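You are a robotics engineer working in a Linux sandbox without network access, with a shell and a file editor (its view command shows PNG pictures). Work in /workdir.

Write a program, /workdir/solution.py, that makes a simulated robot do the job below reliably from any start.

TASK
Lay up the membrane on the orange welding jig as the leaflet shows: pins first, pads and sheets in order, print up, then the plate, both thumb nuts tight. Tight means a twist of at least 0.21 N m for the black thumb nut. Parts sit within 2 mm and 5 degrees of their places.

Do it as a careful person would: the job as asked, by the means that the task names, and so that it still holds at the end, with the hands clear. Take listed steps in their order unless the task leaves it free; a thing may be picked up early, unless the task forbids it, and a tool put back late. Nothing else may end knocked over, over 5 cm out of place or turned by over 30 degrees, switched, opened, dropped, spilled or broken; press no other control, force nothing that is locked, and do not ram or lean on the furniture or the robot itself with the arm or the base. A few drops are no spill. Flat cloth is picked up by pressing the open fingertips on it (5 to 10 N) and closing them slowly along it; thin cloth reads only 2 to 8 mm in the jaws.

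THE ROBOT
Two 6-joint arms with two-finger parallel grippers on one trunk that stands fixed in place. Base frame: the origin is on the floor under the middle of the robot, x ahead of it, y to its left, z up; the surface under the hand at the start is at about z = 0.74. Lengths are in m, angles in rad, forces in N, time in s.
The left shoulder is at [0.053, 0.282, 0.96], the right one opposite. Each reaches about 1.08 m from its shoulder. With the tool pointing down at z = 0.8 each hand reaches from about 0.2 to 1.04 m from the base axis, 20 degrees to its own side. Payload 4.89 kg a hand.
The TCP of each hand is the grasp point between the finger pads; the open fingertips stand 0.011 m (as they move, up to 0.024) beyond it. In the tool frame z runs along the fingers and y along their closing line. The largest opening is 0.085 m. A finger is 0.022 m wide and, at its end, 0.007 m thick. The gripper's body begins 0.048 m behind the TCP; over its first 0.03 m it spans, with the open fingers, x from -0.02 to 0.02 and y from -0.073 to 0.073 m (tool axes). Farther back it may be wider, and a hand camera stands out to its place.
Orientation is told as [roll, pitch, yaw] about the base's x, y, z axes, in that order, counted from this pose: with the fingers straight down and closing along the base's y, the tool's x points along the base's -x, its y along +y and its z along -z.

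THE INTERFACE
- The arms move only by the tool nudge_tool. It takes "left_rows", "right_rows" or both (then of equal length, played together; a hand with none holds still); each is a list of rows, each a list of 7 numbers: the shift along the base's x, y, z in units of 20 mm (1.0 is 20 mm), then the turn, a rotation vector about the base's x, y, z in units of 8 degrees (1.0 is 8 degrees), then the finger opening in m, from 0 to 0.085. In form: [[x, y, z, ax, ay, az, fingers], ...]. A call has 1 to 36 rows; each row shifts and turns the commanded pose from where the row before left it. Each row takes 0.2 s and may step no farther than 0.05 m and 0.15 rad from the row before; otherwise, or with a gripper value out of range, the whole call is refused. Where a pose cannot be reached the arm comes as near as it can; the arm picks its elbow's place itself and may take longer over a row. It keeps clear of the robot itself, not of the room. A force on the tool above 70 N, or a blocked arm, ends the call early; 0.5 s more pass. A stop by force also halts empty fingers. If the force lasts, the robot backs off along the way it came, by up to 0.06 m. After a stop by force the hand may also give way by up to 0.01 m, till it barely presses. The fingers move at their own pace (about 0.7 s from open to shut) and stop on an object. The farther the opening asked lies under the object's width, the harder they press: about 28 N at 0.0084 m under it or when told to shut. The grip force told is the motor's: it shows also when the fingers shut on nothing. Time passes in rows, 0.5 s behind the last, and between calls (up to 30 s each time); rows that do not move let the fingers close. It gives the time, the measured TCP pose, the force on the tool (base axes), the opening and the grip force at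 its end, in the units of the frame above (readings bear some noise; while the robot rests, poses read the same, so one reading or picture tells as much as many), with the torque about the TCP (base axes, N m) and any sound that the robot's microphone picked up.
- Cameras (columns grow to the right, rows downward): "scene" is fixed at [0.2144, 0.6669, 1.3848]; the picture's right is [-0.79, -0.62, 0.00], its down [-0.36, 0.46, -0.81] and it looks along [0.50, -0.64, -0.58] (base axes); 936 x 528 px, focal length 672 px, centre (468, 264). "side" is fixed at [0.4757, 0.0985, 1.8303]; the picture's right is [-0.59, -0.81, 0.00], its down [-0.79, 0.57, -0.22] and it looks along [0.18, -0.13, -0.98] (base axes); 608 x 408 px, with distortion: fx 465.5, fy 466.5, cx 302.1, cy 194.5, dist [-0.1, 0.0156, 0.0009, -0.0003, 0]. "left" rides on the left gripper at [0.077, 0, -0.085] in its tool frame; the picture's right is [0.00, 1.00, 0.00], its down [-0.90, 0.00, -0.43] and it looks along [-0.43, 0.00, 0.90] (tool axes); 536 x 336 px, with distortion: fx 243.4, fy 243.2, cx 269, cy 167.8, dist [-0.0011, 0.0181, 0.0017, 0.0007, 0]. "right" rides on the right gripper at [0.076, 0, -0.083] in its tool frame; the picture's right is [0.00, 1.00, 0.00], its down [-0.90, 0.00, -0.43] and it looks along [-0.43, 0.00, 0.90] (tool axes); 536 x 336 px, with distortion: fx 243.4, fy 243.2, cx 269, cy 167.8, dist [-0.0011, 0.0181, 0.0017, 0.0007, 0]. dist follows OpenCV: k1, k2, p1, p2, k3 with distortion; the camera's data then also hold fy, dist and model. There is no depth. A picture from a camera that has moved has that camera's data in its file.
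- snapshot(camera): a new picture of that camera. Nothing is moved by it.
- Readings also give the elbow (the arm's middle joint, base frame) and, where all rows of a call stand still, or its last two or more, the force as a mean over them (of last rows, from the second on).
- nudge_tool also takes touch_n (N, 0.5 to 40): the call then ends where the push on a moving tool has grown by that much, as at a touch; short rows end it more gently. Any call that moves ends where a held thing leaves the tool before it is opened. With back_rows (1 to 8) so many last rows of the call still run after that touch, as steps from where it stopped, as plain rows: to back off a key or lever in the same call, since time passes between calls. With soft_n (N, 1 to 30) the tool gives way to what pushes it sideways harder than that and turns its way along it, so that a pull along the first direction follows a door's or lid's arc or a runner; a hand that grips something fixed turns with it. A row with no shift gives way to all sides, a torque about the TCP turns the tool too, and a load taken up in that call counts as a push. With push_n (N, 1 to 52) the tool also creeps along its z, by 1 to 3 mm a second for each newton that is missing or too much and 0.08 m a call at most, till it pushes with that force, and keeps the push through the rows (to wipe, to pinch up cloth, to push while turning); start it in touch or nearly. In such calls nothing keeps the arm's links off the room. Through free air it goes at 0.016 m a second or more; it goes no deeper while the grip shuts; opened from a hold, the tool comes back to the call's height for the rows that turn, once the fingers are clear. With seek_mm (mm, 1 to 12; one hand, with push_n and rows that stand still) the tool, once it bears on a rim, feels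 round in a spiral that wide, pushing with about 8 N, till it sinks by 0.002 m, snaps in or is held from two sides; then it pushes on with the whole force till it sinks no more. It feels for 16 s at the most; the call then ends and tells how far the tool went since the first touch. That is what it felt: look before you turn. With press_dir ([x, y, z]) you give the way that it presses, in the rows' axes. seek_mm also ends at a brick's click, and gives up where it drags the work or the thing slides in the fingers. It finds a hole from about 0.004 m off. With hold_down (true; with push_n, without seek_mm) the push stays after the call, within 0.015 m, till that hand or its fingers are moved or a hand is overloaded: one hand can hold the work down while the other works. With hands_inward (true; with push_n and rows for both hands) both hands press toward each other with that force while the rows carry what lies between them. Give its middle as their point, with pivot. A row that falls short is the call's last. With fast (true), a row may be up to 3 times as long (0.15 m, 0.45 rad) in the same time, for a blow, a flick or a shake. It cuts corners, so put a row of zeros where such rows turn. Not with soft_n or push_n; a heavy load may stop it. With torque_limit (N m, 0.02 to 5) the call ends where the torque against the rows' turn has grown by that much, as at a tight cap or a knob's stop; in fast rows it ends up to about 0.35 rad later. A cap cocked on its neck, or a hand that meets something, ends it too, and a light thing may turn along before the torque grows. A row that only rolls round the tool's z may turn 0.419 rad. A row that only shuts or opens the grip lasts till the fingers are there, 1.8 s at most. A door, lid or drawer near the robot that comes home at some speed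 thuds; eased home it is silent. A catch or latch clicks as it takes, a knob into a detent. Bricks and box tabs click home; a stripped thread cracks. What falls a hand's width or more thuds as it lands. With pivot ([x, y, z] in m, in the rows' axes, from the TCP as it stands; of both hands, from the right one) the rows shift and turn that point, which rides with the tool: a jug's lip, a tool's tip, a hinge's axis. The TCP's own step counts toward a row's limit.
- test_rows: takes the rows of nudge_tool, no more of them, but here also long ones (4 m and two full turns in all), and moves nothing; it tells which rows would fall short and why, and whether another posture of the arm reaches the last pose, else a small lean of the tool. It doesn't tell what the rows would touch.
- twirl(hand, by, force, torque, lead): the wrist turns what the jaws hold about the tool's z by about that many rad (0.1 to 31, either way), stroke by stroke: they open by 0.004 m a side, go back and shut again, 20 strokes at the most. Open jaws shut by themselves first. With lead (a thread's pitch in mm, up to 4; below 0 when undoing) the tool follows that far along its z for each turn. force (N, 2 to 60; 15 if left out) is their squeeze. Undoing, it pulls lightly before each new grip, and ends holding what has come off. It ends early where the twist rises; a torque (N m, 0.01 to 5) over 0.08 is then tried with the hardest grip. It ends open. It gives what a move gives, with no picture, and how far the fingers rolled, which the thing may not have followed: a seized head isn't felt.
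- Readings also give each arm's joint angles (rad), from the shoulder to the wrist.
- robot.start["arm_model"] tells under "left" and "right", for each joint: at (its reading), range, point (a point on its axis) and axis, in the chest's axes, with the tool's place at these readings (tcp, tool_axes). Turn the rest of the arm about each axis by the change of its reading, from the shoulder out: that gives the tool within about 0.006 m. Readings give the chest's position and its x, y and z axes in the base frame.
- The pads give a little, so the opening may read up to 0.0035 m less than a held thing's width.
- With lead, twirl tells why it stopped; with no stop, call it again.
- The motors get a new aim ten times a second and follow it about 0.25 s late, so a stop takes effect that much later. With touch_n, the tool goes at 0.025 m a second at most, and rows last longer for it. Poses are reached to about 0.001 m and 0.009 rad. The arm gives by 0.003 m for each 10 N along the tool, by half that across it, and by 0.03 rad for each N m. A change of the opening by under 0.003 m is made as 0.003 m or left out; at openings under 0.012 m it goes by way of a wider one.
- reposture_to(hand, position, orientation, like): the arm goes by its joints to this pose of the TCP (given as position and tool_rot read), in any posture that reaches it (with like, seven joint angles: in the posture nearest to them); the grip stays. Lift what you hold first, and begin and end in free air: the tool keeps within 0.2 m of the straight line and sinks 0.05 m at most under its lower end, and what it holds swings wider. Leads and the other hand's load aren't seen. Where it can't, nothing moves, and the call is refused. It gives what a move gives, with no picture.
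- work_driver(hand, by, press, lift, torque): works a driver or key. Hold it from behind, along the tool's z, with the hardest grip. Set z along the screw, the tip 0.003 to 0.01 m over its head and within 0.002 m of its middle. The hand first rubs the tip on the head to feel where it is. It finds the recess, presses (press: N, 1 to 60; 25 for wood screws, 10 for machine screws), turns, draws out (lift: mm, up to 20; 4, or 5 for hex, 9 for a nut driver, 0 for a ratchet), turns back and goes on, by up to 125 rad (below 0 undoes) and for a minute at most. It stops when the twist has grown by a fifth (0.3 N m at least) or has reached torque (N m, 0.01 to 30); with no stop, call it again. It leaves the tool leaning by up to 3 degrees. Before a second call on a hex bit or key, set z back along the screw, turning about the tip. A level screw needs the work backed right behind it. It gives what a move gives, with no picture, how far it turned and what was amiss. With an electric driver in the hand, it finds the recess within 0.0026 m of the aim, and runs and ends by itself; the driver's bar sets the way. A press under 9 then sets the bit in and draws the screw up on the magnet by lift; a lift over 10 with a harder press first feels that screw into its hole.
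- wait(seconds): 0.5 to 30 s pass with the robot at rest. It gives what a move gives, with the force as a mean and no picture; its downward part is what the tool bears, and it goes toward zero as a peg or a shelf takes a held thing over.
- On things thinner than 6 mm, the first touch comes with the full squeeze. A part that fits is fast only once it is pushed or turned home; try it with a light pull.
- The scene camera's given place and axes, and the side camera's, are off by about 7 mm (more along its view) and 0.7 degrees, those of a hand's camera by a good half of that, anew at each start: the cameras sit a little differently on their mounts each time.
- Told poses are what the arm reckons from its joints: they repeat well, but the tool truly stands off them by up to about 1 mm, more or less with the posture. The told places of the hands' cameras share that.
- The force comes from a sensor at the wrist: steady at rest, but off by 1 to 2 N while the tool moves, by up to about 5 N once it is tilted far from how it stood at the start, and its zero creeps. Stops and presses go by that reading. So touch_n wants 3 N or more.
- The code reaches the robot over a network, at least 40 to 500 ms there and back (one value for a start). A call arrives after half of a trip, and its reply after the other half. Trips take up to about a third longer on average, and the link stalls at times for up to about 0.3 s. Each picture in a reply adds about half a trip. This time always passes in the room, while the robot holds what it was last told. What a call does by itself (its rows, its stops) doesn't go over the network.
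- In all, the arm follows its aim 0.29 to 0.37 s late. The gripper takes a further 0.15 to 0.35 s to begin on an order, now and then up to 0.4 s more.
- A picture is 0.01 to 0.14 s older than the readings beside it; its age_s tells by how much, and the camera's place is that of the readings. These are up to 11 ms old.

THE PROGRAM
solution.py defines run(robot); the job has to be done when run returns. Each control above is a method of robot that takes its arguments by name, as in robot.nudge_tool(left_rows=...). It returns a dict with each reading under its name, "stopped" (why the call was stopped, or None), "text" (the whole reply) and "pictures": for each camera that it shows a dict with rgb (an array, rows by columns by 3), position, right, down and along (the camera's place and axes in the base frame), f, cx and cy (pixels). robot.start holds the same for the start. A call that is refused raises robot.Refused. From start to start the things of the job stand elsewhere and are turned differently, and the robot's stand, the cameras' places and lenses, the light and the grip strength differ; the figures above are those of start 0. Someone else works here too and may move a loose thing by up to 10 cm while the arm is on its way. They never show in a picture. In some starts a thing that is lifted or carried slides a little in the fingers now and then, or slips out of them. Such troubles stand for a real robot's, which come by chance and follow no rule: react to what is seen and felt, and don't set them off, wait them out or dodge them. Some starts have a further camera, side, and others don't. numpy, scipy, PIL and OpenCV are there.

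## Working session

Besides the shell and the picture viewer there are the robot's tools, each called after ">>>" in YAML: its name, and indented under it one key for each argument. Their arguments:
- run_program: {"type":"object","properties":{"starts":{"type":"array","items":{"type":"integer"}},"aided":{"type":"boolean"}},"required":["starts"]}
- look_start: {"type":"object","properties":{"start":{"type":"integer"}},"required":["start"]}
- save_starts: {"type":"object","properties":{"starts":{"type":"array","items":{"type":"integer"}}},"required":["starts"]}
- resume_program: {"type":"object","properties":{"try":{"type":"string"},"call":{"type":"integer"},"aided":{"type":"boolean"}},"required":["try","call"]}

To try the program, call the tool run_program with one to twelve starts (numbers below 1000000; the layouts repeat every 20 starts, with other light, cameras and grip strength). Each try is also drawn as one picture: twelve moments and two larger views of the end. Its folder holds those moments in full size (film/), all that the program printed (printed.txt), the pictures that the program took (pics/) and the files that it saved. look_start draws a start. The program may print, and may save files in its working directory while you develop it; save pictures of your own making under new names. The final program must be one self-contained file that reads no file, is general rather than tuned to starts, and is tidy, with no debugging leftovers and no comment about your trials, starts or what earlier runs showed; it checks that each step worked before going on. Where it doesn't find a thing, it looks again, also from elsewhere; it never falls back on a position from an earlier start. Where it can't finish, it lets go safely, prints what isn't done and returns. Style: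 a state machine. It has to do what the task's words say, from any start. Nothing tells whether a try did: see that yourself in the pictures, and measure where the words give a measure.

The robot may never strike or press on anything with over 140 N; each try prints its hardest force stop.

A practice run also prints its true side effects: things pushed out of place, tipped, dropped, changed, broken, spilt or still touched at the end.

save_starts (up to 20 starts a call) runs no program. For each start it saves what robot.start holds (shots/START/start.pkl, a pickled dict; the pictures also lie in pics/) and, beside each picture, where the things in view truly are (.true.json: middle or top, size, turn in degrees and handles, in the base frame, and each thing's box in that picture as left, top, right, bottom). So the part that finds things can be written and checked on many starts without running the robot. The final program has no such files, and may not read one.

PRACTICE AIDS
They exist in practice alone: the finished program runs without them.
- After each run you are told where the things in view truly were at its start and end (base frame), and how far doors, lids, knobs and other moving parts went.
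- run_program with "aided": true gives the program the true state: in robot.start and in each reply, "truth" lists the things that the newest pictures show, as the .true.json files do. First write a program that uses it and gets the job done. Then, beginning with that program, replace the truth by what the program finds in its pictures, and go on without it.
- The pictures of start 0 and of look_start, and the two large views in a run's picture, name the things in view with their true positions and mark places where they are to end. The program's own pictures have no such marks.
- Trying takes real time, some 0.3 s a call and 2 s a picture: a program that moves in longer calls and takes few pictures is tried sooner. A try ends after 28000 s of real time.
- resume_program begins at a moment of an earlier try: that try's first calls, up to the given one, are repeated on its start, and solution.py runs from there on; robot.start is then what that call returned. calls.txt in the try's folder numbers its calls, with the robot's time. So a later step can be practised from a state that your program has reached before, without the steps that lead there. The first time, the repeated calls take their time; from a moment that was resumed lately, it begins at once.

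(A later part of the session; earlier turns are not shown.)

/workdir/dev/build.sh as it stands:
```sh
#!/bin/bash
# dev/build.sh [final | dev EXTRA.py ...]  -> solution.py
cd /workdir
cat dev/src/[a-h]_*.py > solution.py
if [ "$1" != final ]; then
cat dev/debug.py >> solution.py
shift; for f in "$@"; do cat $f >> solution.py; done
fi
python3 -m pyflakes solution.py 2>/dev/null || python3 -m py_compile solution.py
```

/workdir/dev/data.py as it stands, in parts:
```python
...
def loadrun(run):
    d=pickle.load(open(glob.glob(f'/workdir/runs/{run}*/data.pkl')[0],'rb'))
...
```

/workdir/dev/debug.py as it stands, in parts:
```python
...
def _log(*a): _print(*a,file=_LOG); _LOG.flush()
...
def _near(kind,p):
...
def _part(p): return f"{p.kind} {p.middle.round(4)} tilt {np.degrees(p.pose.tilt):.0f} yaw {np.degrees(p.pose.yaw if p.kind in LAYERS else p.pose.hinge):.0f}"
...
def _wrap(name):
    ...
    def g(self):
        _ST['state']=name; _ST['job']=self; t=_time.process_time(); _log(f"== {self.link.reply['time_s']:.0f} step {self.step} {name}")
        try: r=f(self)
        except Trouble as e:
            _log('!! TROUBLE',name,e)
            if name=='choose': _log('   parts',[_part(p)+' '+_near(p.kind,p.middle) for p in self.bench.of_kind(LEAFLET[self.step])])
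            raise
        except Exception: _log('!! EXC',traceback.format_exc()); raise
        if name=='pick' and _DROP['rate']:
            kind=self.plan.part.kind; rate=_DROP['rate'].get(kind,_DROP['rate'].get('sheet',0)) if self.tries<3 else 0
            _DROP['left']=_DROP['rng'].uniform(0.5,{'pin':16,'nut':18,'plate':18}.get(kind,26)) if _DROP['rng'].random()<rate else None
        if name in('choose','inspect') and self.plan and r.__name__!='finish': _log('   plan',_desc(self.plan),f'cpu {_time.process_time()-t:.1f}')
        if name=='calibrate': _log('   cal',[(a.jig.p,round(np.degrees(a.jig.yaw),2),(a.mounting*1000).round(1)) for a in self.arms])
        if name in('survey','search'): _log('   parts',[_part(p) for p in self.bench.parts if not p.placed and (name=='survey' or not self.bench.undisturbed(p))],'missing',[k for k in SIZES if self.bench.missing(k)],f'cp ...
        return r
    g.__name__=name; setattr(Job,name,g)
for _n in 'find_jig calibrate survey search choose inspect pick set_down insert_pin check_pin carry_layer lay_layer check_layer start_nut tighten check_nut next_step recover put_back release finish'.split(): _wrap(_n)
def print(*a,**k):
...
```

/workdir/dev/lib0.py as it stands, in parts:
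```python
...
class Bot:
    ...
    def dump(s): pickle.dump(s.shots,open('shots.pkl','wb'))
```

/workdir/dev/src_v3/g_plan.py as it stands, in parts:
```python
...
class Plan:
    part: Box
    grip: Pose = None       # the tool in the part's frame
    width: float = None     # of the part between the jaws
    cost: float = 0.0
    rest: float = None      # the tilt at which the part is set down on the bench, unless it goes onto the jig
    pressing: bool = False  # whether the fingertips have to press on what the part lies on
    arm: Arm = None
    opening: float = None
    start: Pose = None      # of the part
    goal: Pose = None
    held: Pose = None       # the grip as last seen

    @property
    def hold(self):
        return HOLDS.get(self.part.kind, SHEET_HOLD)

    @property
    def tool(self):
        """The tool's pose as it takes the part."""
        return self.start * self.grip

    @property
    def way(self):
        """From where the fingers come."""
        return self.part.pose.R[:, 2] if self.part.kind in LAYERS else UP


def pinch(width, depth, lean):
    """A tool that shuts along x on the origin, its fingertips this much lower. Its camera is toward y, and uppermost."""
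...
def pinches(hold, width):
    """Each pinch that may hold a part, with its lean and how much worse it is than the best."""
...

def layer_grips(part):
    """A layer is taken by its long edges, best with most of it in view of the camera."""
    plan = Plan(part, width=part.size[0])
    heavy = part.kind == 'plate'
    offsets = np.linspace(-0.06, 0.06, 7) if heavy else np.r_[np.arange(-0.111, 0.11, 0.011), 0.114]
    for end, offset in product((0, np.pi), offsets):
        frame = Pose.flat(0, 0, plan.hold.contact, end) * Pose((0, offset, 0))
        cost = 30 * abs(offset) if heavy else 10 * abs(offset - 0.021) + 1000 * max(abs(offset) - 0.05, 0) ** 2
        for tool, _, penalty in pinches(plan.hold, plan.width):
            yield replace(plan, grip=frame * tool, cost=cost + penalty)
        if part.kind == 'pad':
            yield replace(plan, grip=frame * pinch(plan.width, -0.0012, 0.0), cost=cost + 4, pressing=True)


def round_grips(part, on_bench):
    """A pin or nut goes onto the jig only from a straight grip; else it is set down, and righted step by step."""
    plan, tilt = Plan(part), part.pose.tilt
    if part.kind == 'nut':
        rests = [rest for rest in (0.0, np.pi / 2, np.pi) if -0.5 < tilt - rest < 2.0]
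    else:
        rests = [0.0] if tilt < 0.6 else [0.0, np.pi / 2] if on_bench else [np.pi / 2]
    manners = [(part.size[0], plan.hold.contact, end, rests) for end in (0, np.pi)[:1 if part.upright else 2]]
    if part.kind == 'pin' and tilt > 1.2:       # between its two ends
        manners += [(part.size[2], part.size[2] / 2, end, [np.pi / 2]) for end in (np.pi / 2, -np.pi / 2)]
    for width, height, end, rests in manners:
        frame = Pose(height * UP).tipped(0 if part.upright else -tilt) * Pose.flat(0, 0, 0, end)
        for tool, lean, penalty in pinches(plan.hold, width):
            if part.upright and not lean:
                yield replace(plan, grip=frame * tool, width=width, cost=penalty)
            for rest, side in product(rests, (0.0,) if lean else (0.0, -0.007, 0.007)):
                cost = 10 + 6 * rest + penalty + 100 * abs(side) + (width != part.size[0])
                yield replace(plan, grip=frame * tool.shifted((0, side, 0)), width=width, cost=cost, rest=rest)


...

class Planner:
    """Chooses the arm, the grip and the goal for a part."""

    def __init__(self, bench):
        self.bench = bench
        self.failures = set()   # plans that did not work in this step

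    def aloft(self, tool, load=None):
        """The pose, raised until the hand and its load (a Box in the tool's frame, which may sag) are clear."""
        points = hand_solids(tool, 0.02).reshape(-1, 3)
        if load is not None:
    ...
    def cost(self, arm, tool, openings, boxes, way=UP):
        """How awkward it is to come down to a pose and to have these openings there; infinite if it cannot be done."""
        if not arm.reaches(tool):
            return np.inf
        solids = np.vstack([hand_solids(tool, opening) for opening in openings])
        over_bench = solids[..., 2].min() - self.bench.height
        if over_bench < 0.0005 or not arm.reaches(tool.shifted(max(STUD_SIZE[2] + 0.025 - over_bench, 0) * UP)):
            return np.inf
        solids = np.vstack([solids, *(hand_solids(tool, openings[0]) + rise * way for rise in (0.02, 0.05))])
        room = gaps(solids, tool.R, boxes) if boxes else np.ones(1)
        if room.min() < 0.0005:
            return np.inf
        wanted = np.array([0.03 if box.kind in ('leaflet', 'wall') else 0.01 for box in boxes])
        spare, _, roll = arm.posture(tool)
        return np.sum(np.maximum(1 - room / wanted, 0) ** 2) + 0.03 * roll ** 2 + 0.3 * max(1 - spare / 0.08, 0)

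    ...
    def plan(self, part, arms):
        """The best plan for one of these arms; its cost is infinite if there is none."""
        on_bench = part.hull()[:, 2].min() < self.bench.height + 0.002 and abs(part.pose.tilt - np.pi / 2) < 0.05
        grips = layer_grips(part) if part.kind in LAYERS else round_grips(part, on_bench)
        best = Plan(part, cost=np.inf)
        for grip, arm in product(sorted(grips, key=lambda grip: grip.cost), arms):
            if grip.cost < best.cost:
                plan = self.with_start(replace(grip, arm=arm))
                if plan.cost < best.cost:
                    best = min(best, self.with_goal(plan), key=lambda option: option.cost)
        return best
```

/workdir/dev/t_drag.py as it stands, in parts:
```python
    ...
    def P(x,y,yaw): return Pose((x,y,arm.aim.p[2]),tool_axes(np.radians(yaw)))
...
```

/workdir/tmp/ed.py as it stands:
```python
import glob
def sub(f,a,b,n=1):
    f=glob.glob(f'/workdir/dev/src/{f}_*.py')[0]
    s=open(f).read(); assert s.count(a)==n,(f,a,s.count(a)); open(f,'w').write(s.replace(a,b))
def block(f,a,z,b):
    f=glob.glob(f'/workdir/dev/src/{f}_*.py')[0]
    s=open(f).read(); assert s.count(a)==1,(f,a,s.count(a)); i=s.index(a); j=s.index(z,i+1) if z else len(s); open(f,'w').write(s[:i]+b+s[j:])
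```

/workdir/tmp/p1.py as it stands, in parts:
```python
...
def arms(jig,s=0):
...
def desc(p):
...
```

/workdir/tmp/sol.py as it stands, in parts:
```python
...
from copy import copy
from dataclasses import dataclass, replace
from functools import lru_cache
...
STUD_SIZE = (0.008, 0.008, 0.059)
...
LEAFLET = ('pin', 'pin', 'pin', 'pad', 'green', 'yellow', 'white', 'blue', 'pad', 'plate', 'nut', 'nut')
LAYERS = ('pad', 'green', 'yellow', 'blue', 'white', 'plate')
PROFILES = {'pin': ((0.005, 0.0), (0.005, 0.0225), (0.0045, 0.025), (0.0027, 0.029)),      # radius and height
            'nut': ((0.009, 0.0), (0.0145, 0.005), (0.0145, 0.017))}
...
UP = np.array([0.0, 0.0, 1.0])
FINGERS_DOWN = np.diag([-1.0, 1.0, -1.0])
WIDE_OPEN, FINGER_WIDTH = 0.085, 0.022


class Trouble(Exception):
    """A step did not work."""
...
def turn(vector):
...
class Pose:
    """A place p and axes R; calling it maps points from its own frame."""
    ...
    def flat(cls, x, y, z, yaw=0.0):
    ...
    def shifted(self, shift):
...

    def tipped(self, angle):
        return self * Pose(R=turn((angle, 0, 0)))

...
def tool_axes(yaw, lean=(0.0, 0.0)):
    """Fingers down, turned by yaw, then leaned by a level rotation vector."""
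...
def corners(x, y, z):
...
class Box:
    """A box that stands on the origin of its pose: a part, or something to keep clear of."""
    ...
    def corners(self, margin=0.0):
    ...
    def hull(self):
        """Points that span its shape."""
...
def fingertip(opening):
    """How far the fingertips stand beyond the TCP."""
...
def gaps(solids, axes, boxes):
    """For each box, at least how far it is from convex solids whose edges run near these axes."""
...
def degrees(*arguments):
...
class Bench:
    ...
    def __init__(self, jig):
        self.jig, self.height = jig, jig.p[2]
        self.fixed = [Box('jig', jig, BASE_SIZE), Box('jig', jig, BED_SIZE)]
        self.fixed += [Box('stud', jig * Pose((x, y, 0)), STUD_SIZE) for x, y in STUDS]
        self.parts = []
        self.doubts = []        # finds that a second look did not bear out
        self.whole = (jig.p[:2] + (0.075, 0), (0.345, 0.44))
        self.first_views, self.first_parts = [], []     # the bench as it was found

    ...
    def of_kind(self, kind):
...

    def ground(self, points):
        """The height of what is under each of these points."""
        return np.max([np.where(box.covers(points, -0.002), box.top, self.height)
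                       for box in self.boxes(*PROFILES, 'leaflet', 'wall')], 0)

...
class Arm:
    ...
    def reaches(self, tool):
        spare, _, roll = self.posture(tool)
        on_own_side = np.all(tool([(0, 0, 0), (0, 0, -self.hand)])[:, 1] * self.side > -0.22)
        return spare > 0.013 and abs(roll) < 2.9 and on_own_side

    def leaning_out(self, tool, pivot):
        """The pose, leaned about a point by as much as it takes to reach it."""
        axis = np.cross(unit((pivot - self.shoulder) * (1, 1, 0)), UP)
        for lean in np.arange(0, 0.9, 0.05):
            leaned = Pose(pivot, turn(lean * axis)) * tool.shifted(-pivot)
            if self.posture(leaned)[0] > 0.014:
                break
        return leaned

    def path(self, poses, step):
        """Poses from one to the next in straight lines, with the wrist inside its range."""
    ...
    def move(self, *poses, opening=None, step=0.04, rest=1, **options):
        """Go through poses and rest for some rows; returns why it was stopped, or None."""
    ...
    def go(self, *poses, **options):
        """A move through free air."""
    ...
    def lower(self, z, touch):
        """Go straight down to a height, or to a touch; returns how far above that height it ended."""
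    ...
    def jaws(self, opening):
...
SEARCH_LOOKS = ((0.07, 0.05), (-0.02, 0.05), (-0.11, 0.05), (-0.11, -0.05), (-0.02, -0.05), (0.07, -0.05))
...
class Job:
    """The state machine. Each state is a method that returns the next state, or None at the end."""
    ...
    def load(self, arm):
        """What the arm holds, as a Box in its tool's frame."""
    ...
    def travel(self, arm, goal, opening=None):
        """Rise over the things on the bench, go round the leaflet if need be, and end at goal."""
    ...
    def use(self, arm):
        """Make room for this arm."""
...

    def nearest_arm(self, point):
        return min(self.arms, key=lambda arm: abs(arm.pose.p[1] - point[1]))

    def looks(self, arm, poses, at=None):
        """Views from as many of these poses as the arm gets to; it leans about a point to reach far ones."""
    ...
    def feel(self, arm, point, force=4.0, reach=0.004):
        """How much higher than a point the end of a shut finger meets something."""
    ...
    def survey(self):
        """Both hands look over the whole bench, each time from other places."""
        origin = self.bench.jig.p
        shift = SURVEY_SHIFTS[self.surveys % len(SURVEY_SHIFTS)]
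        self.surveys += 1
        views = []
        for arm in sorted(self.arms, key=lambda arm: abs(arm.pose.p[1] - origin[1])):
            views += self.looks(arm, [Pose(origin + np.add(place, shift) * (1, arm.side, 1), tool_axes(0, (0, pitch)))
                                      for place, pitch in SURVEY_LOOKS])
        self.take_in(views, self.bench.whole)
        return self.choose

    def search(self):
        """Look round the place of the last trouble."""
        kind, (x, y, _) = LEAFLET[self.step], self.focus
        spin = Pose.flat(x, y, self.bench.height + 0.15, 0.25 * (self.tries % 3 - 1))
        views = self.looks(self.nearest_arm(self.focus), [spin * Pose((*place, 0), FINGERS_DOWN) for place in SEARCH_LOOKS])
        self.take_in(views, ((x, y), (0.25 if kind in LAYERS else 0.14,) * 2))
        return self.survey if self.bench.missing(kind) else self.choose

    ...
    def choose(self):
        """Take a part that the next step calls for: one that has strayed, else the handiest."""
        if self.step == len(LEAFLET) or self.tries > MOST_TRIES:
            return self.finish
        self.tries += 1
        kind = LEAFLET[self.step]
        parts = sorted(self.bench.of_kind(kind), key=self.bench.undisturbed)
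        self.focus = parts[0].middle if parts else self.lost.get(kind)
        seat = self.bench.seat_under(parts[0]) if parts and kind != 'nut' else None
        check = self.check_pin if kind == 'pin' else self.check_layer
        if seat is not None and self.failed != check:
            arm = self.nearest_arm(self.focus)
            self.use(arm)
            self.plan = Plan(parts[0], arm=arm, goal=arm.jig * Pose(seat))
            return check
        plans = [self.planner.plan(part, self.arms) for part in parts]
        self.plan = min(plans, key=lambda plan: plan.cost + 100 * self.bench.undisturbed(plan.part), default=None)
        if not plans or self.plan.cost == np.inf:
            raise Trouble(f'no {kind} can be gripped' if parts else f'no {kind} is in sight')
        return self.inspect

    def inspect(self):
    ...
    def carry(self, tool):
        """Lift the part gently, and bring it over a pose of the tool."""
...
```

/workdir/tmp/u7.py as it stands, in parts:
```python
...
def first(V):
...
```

```bash
cd /workdir && cat > tmp/e5.py <<'EOF'
from ed import *
sub('a','from dataclasses import dataclass, replace','from dataclasses import dataclass, field, replace')
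sub('a','''WIDE_OPEN, FINGER_WIDTH = 0.085, 0.022
''','''WIDE_OPEN, FINGER_WIDTH = 0.085, 0.022
NEAREST_X = 0.19                    # a hand keeps this far in front of the trunk
''')
sub('a','''    def tipped(self, angle):
''','''    def swung(self, vector, pivot):
        """Turned by a rotation vector about a point."""
        return Pose(pivot, turn(vector)) * self.shifted(-pivot)

    def tipped(self, angle):
''')
sub('f','''            leaned = Pose(pivot, turn(lean * axis)) * tool.shifted(-pivot)
''','''            leaned = tool.swung(lean * axis, pivot)
''')
sub('f','''        on_own_side = np.all(tool([(0, 0, 0), (0, 0, -self.hand)])[:, 1] * self.side > -0.22)
        return spare > 0.013 and abs(roll) < 2.9 and on_own_side
''','''        x, y, _ = tool([(0, 0, 0), (0, 0, -self.hand), (0.09, 0, -0.09)]).T     # the TCP, the wrist and the camera
        return spare > 0.013 and abs(roll) < 2.9 and x.min() > NEAREST_X and np.all(y[:2] * self.side > -0.22)
''')
sub('e','''        self.parts = []
        self.doubts''','''        self.edge = -np.inf     # x of its front edge, which is felt only if a part has to be slid
        self.parts = []
        self.doubts''')
sub('e','''    def ground(self, points):''','''    def carries(self, part):
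        """Whether a part touches the bench itself."""
        return part.hull()[:, 2].min() < self.height + 0.002

    def ground(self, points):''')
sub('g','''    pressing: bool = False  # whether the fingertips have to press on what the part lies on
''','''    pressing: bool = False  # whether the fingertips have to press on what the part lies on
    way: np.ndarray = field(default_factory=UP.copy)    # from where the fingers come
''')
sub('g','''
    @property
    def way(self):
        """From where the fingers come."""
        return self.part.pose.R[:, 2] if self.part.kind in LAYERS else UP
''','')
block('g','def layer_grips(part):','def round_grips','''def layer_grips(part):
    """A layer is taken by its long edges, best with most of it in view of the camera.

    Where one of these edges is higher than the other, the jaws may also stay level.
    """
    width, _, thickness = part.size
    heavy = part.kind == 'plate'
    offsets = np.linspace(-0.08, 0.08, 9) if heavy else np.r_[np.arange(-0.111, 0.11, 0.011), 0.114]
    slope = np.arcsin(part.pose.R[2, 0])
    for roll in (0.0, slope) if 0.1 < abs(slope) < 0.6 else (0.0,):
        middle = Pose(thickness / 2 * UP, turn((0, roll, 0)))
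        cosine, sine = np.cos(roll), abs(np.sin(roll))
        plan = Plan(part, width=width * cosine + thickness * sine, way=(part.pose * middle).R[:, 2])
        contact = plan.hold.contact - thickness + (thickness * cosine - width * sine) / 2
        for end, offset in product((0, np.pi), offsets):
            frame = middle * Pose.flat(0, 0, contact, end) * Pose((0, offset, 0))
            cost = 30 * abs(offset) if heavy else 10 * abs(offset - 0.021)
            cost += 1000 * max(abs(offset) - 0.05, 0) ** 2 + 20 * sine
            for tool, _, penalty in pinches(plan.hold, plan.width):
                yield replace(plan, grip=frame * tool, cost=cost + penalty)
            if part.kind == 'pad':
                yield replace(plan, grip=frame * pinch(plan.width, -0.0012, 0.0), cost=cost + 4, pressing=True)


''')
sub('g','''class Planner:
    """Chooses the arm, the grip and the goal for a part."""
''','''def slides(part, on_bench):
    """Ways to slide a layer, each as the point that is pressed and the layer's poses on the way.

    Pressed in the middle it goes straight, and pressed near one end it swings about the other.
    Up on other things it goes only a little way along its length.
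    """
    pose, (_, length, thickness) = part.pose, part.size
    for heading in pose.yaw + degrees(90, 450, 30 if on_bench else 180):
        ahead = np.array([np.cos(heading), np.sin(heading), 0.0])
        yield (0, 0, thickness), [pose.shifted(far * ahead) for far in np.arange(0, 0.3 if on_bench else 0.04, 0.005)]
    for end, sense in product((-1, 1), (-1, 1)) if on_bench else ():
        pivot = pose((0, -end * length / 2, 0))
        yield (0, end * 0.095, thickness), [pose.swung(sense * angle * UP, pivot) for angle in degrees(0, 120, 2)]


class Planner:
    """Chooses the arm, the grip and the goal for a part."""
''')
sub('g','''        over_bench = solids[..., 2].min() - self.bench.height
        if over_bench < 0.0005 or not arm.reaches(tool.shifted(max(STUD_SIZE[2] + 0.025 - over_bench, 0) * UP)):
            return np.inf
''','''        heights = solids[..., 2].min(1) - self.bench.height
        meets_bench = np.any((heights < 0.0005) & (solids[..., 0].max(1) > self.bench.edge - 0.008))
        if meets_bench or not arm.reaches(tool.shifted(max(STUD_SIZE[2] + 0.025 - heights.min(), 0) * UP)):
            return np.inf
''')
sub('g','''        on_bench = part.hull()[:, 2].min() < self.bench.height + 0.002 and abs(part.pose.tilt - np.pi / 2) < 0.05
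        grips = layer_grips(part) if part.kind in LAYERS else round_grips(part, on_bench)
''','''        lying = self.bench.carries(part) and abs(part.pose.tilt - np.pi / 2) < 0.05
        grips = layer_grips(part) if part.kind in LAYERS else round_grips(part, lying)
''')
sub('g','def round_grips(part, on_bench):','def round_grips(part, lying):')
sub('g','[0.0, np.pi / 2] if on_bench else','[0.0, np.pi / 2] if lying else')
open('/workdir/dev/src/g_plan.py','a').write('''
    def free_slides(self, part):
        """Each slide that meets nothing, with how awkwardly the layer then lies.

        Any layer wants room round it; a sheet on the bench has to end with one end over the front edge.
        """
        boxes, on_bench = self.bench.boxes(part), self.bench.carries(part)
        for point, poses in slides(part, on_bench):
            rooms = [gaps(Box(part.kind, pose).corners()[None], pose.R, boxes) for pose in poses]
            for count, (pose, room) in enumerate(zip(poses, rooms), 1):
                inside = min(pose.p[0], pose(point)[0]) - self.bench.edge
                if np.any(room < np.minimum(rooms[0], 0.004) - 0.001) or inside < 0.03:
                    break
                cost = -min(room.min(), 0.03) + (1e-4 if on_bench else -1e-3) * count
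                if on_bench and part.kind in SHEETS:
                    cost += pose.p[0] + 0.3 * abs(pose.R[1, 1])
                if count > 4:
                    yield cost, point, poses[:count]

    def slide(self, part, arms):
        """The arm, the poses of its shut fingers and the layer's last pose, for the best slide."""
        boxes = self.bench.boxes(part)
        for _, point, poses in sorted(self.free_slides(part), key=lambda option: option[0]):
            for spin, arm in product(degrees(0, 360, 90), arms):
                tools = [Pose(pose(point) + fingertip(0.0) * UP, tool_axes(pose.yaw + spin)) for pose in poses]
                if all(self.cost(arm, tool.shifted(0.003 * UP), (0.0,), boxes) < np.inf for tool in tools[::-1]):
                    return arm, tools, poses[-1]
        raise Trouble(f'the {part.kind} can be neither gripped nor slid')
''')
sub('a','''LAYERS = ('pad', 'green', 'yellow', 'blue', 'white', 'plate')
''','''SHEETS = ('green', 'yellow', 'blue', 'white')
LAYERS = ('pad', *SHEETS, 'plate')
''')
sub('h','''    def nearest_arm(self, point):
        return min(self.arms, key=lambda arm: abs(arm.pose.p[1] - point[1]))
''','''    def arms_near(self, point):
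        return sorted(self.arms, key=lambda arm: abs(arm.pose.p[1] - point[1]))
''')
sub('h','''for arm in sorted(self.arms, key=lambda arm: abs(arm.pose.p[1] - origin[1])):''','''for arm in self.arms_near(origin):''')
sub('h','''        views = self.looks(self.nearest_arm(self.focus), [spin * Pose((*place, 0), FINGERS_DOWN) for place in SEARCH_LOOKS])
''','''        poses = [spin * Pose((*place, 0), FINGERS_DOWN) for place in SEARCH_LOOKS]
        views = self.looks(self.arms_near(self.focus)[0], poses)
''')
sub('h','''            arm = self.nearest_arm(self.focus)
''','''            arm = self.arms_near(self.focus)[0]
''')
sub('h','''        if not plans or self.plan.cost == np.inf:
            raise Trouble(f'no {kind} can be gripped' if parts else f'no {kind} is in sight')
        return self.inspect
''','''        if plans and self.plan.cost < np.inf:
            return self.inspect
        if plans and kind in LAYERS:
            return self.slide if self.bench.edge > 0 else self.find_edge
        raise Trouble(f'no {kind} can be gripped' if parts else f'no {kind} is in sight')

    def find_edge(self):
        """Feel where the bench ends in front."""
        arm = self.arms_near(self.focus)[0]
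        self.use(arm)
        jig = self.bench.jig
        off, on = NEAREST_X, jig.p[0] - 0.15
        while on - off > 0.005:
            x = (on + off) / 2
            met = self.feel(arm, np.array([x, jig.p[1] + 0.2 * arm.side, self.bench.height]), reach=0.006) > -0.003
            off, on = (off, x) if met else (x, on)
        self.bench.edge = on
        return self.slide

    def slide(self):
        """Press the fingertips on a layer that cannot be gripped, and draw it to a better place."""
        part = self.plan.part
        arm, tools, end = self.planner.slide(part, self.arms_near(part.middle))
        self.use(arm)
        self.travel(arm, tools[0].shifted(0.025 * UP), 0.0)
        arm.lower(tools[0].p[2] - 0.006, 4.0)
        arm.move(rest=4, push_n=8)
        arm.move(*(tool.shifted(arm.aim.p - tools[0].p) for tool in tools), push_n=8)
        arm.go(self.aloft(arm, arm.aim))
        part.pose, self.focus = end, end.p
        return self.search
''')
EOF
cd tmp && python3 e5.py; cd ..; sed -i 's/choose inspect pick/choose find_edge slide inspect pick/' dev/debug.py; cat >> tmp/x3.py <<'EOF'
# planner on the state at a shot: x3.py RUN shot kind
from p1 import *
run,a,kind=sys.argv[1],int(sys.argv[2]),sys.argv[3]
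d=pickle.load(open(glob.glob(f'/workdir/runs/{run}*/data.pkl')[0],'rb'))
fn=f'/workdir/tmp/b3_{run}.pkl'
if not os.path.exists(fn):
    V=loadrun(run); b=first(V); b.first_views=[]; pickle.dump(b,open(fn,'wb'))
b=pickle.load(open(fn,'rb'))
b.parts=[Box(k,Pose(p,R),placed=pl) for k,p,R,pl in d['shots'][a]['parts']]
A=arms(b.jig,int(run.split('start')[1])%20); P=Planner(b); q=b.of_kind(kind)[0]
b.edge=b.jig.p[0]-0.34
for k in range(5):
    t=time.time(); p=P.plan(q,A); print(desc(p),f'{time.time()-t:.1f}s')
    if p.cost<np.inf: break
    t=time.time(); arm,tools,end=P.slide(q,A); print('  slide',arm.name,len(tools),tools[0].p,tools[-1].p,np.degrees(end.yaw).round(),end.p,f'{time.time()-t:.1f}s')
    q.pose=Pose.flat(*end.p[:2],b.height,end.yaw)
EOF
tmp/py tmp/x3.py 019_start139 70 white; tmp/py tmp/x3.py 019_start125 141 plate
```

```text
white [0.626 0.029 0.74 ] tilt 0 NO GRIP 1.4s
  slide left 42 [0.6139 0.1228 0.7652] [ 0.4223 -0.0931  0.7652] 89.0 [ 0.5173 -0.0941  0.7399] 0.3s
white [ 0.517 -0.094  0.74 ] tilt 0 NO GRIP 0.7s
  slide left 26 [ 0.5173 -0.0941  0.7647] [ 0.4097 -0.0305  0.7647] 89.0 [ 0.4097 -0.0305  0.7394] 0.3s
white [ 0.41 -0.03  0.74] tilt 0 left c1.9 o0.064 g[-0. 54. 13.] ang[-1.  0.  0.] -> seat [0.719 0.118 0.772] ang[-90.   0.   0.] 0.4s
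plate [0.786 0.064 0.751] tilt 20 right c6.5 o0.059 g[ -0. -84.  24.] ang[-92.  12.  17.] -> seat [0.719 0.067 0.777] ang[-90.  11.   0.] 1.2s
```

```bash
cd /workdir && cat > dev/inj2.py <<'EOF'

# forced drops of layers beside the jig; ends before the nuts
_carry_layer=Job.carry_layer
def carry_layer(self):
    plan=self.plan; rng=_DROP['rng']; kind=plan.part.kind
    if self.tries<2 and rng.random()<{'plate':1.0,'pad':0.7}.get(kind,0.45):
        x=-rng.uniform(0.04,0.11) if kind in SHEETS or rng.random()<0.5 else rng.uniform(0.04,0.085)
        pose=Pose.flat(x,rng.uniform(-.07,.07),0.075,rng.uniform(-.15,.15)); tool=plan.arm.jig*pose*plan.held
        if plan.arm.reaches(tool):
            self.carry(tool); plan.arm.go(tool); o=plan.arm.opening
            plan.arm.jaws(plan.width+0.008); plan.arm.jaws(o); _DROP['n']+=1
            _log('!! INJECT',kind,'at',pose.p.round(3)); raise Trouble('forced drop')
    return _carry_layer(self)
Job.carry_layer=carry_layer
_choose=Job.choose
def choose(self): return self.finish if self.step==10 else _choose(self)
Job.choose=choose
EOF
python3 - <<'EOF'
s=open('/workdir/dev/debug.py').read()
s=s.replace("        if name=='calibrate':","        if name=='slide': _log('   slid to',_part(self.plan.part),'edge',round(self.bench.edge,3))\n        if name=='calibrate':")
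s=s.replace("_log('   parts',[_part(p) for p in self.bench.parts if not p.placed and","_log('   parts',[_part(p)+(' '+_near(p.kind,p.middle) if name=='search' else '') for p in self.bench.parts if not p.placed and")
open('/workdir/dev/debug.py','w').write(s)
EOF
dev/build.sh dev dev/inj2.py
```

```text
(no output)
```

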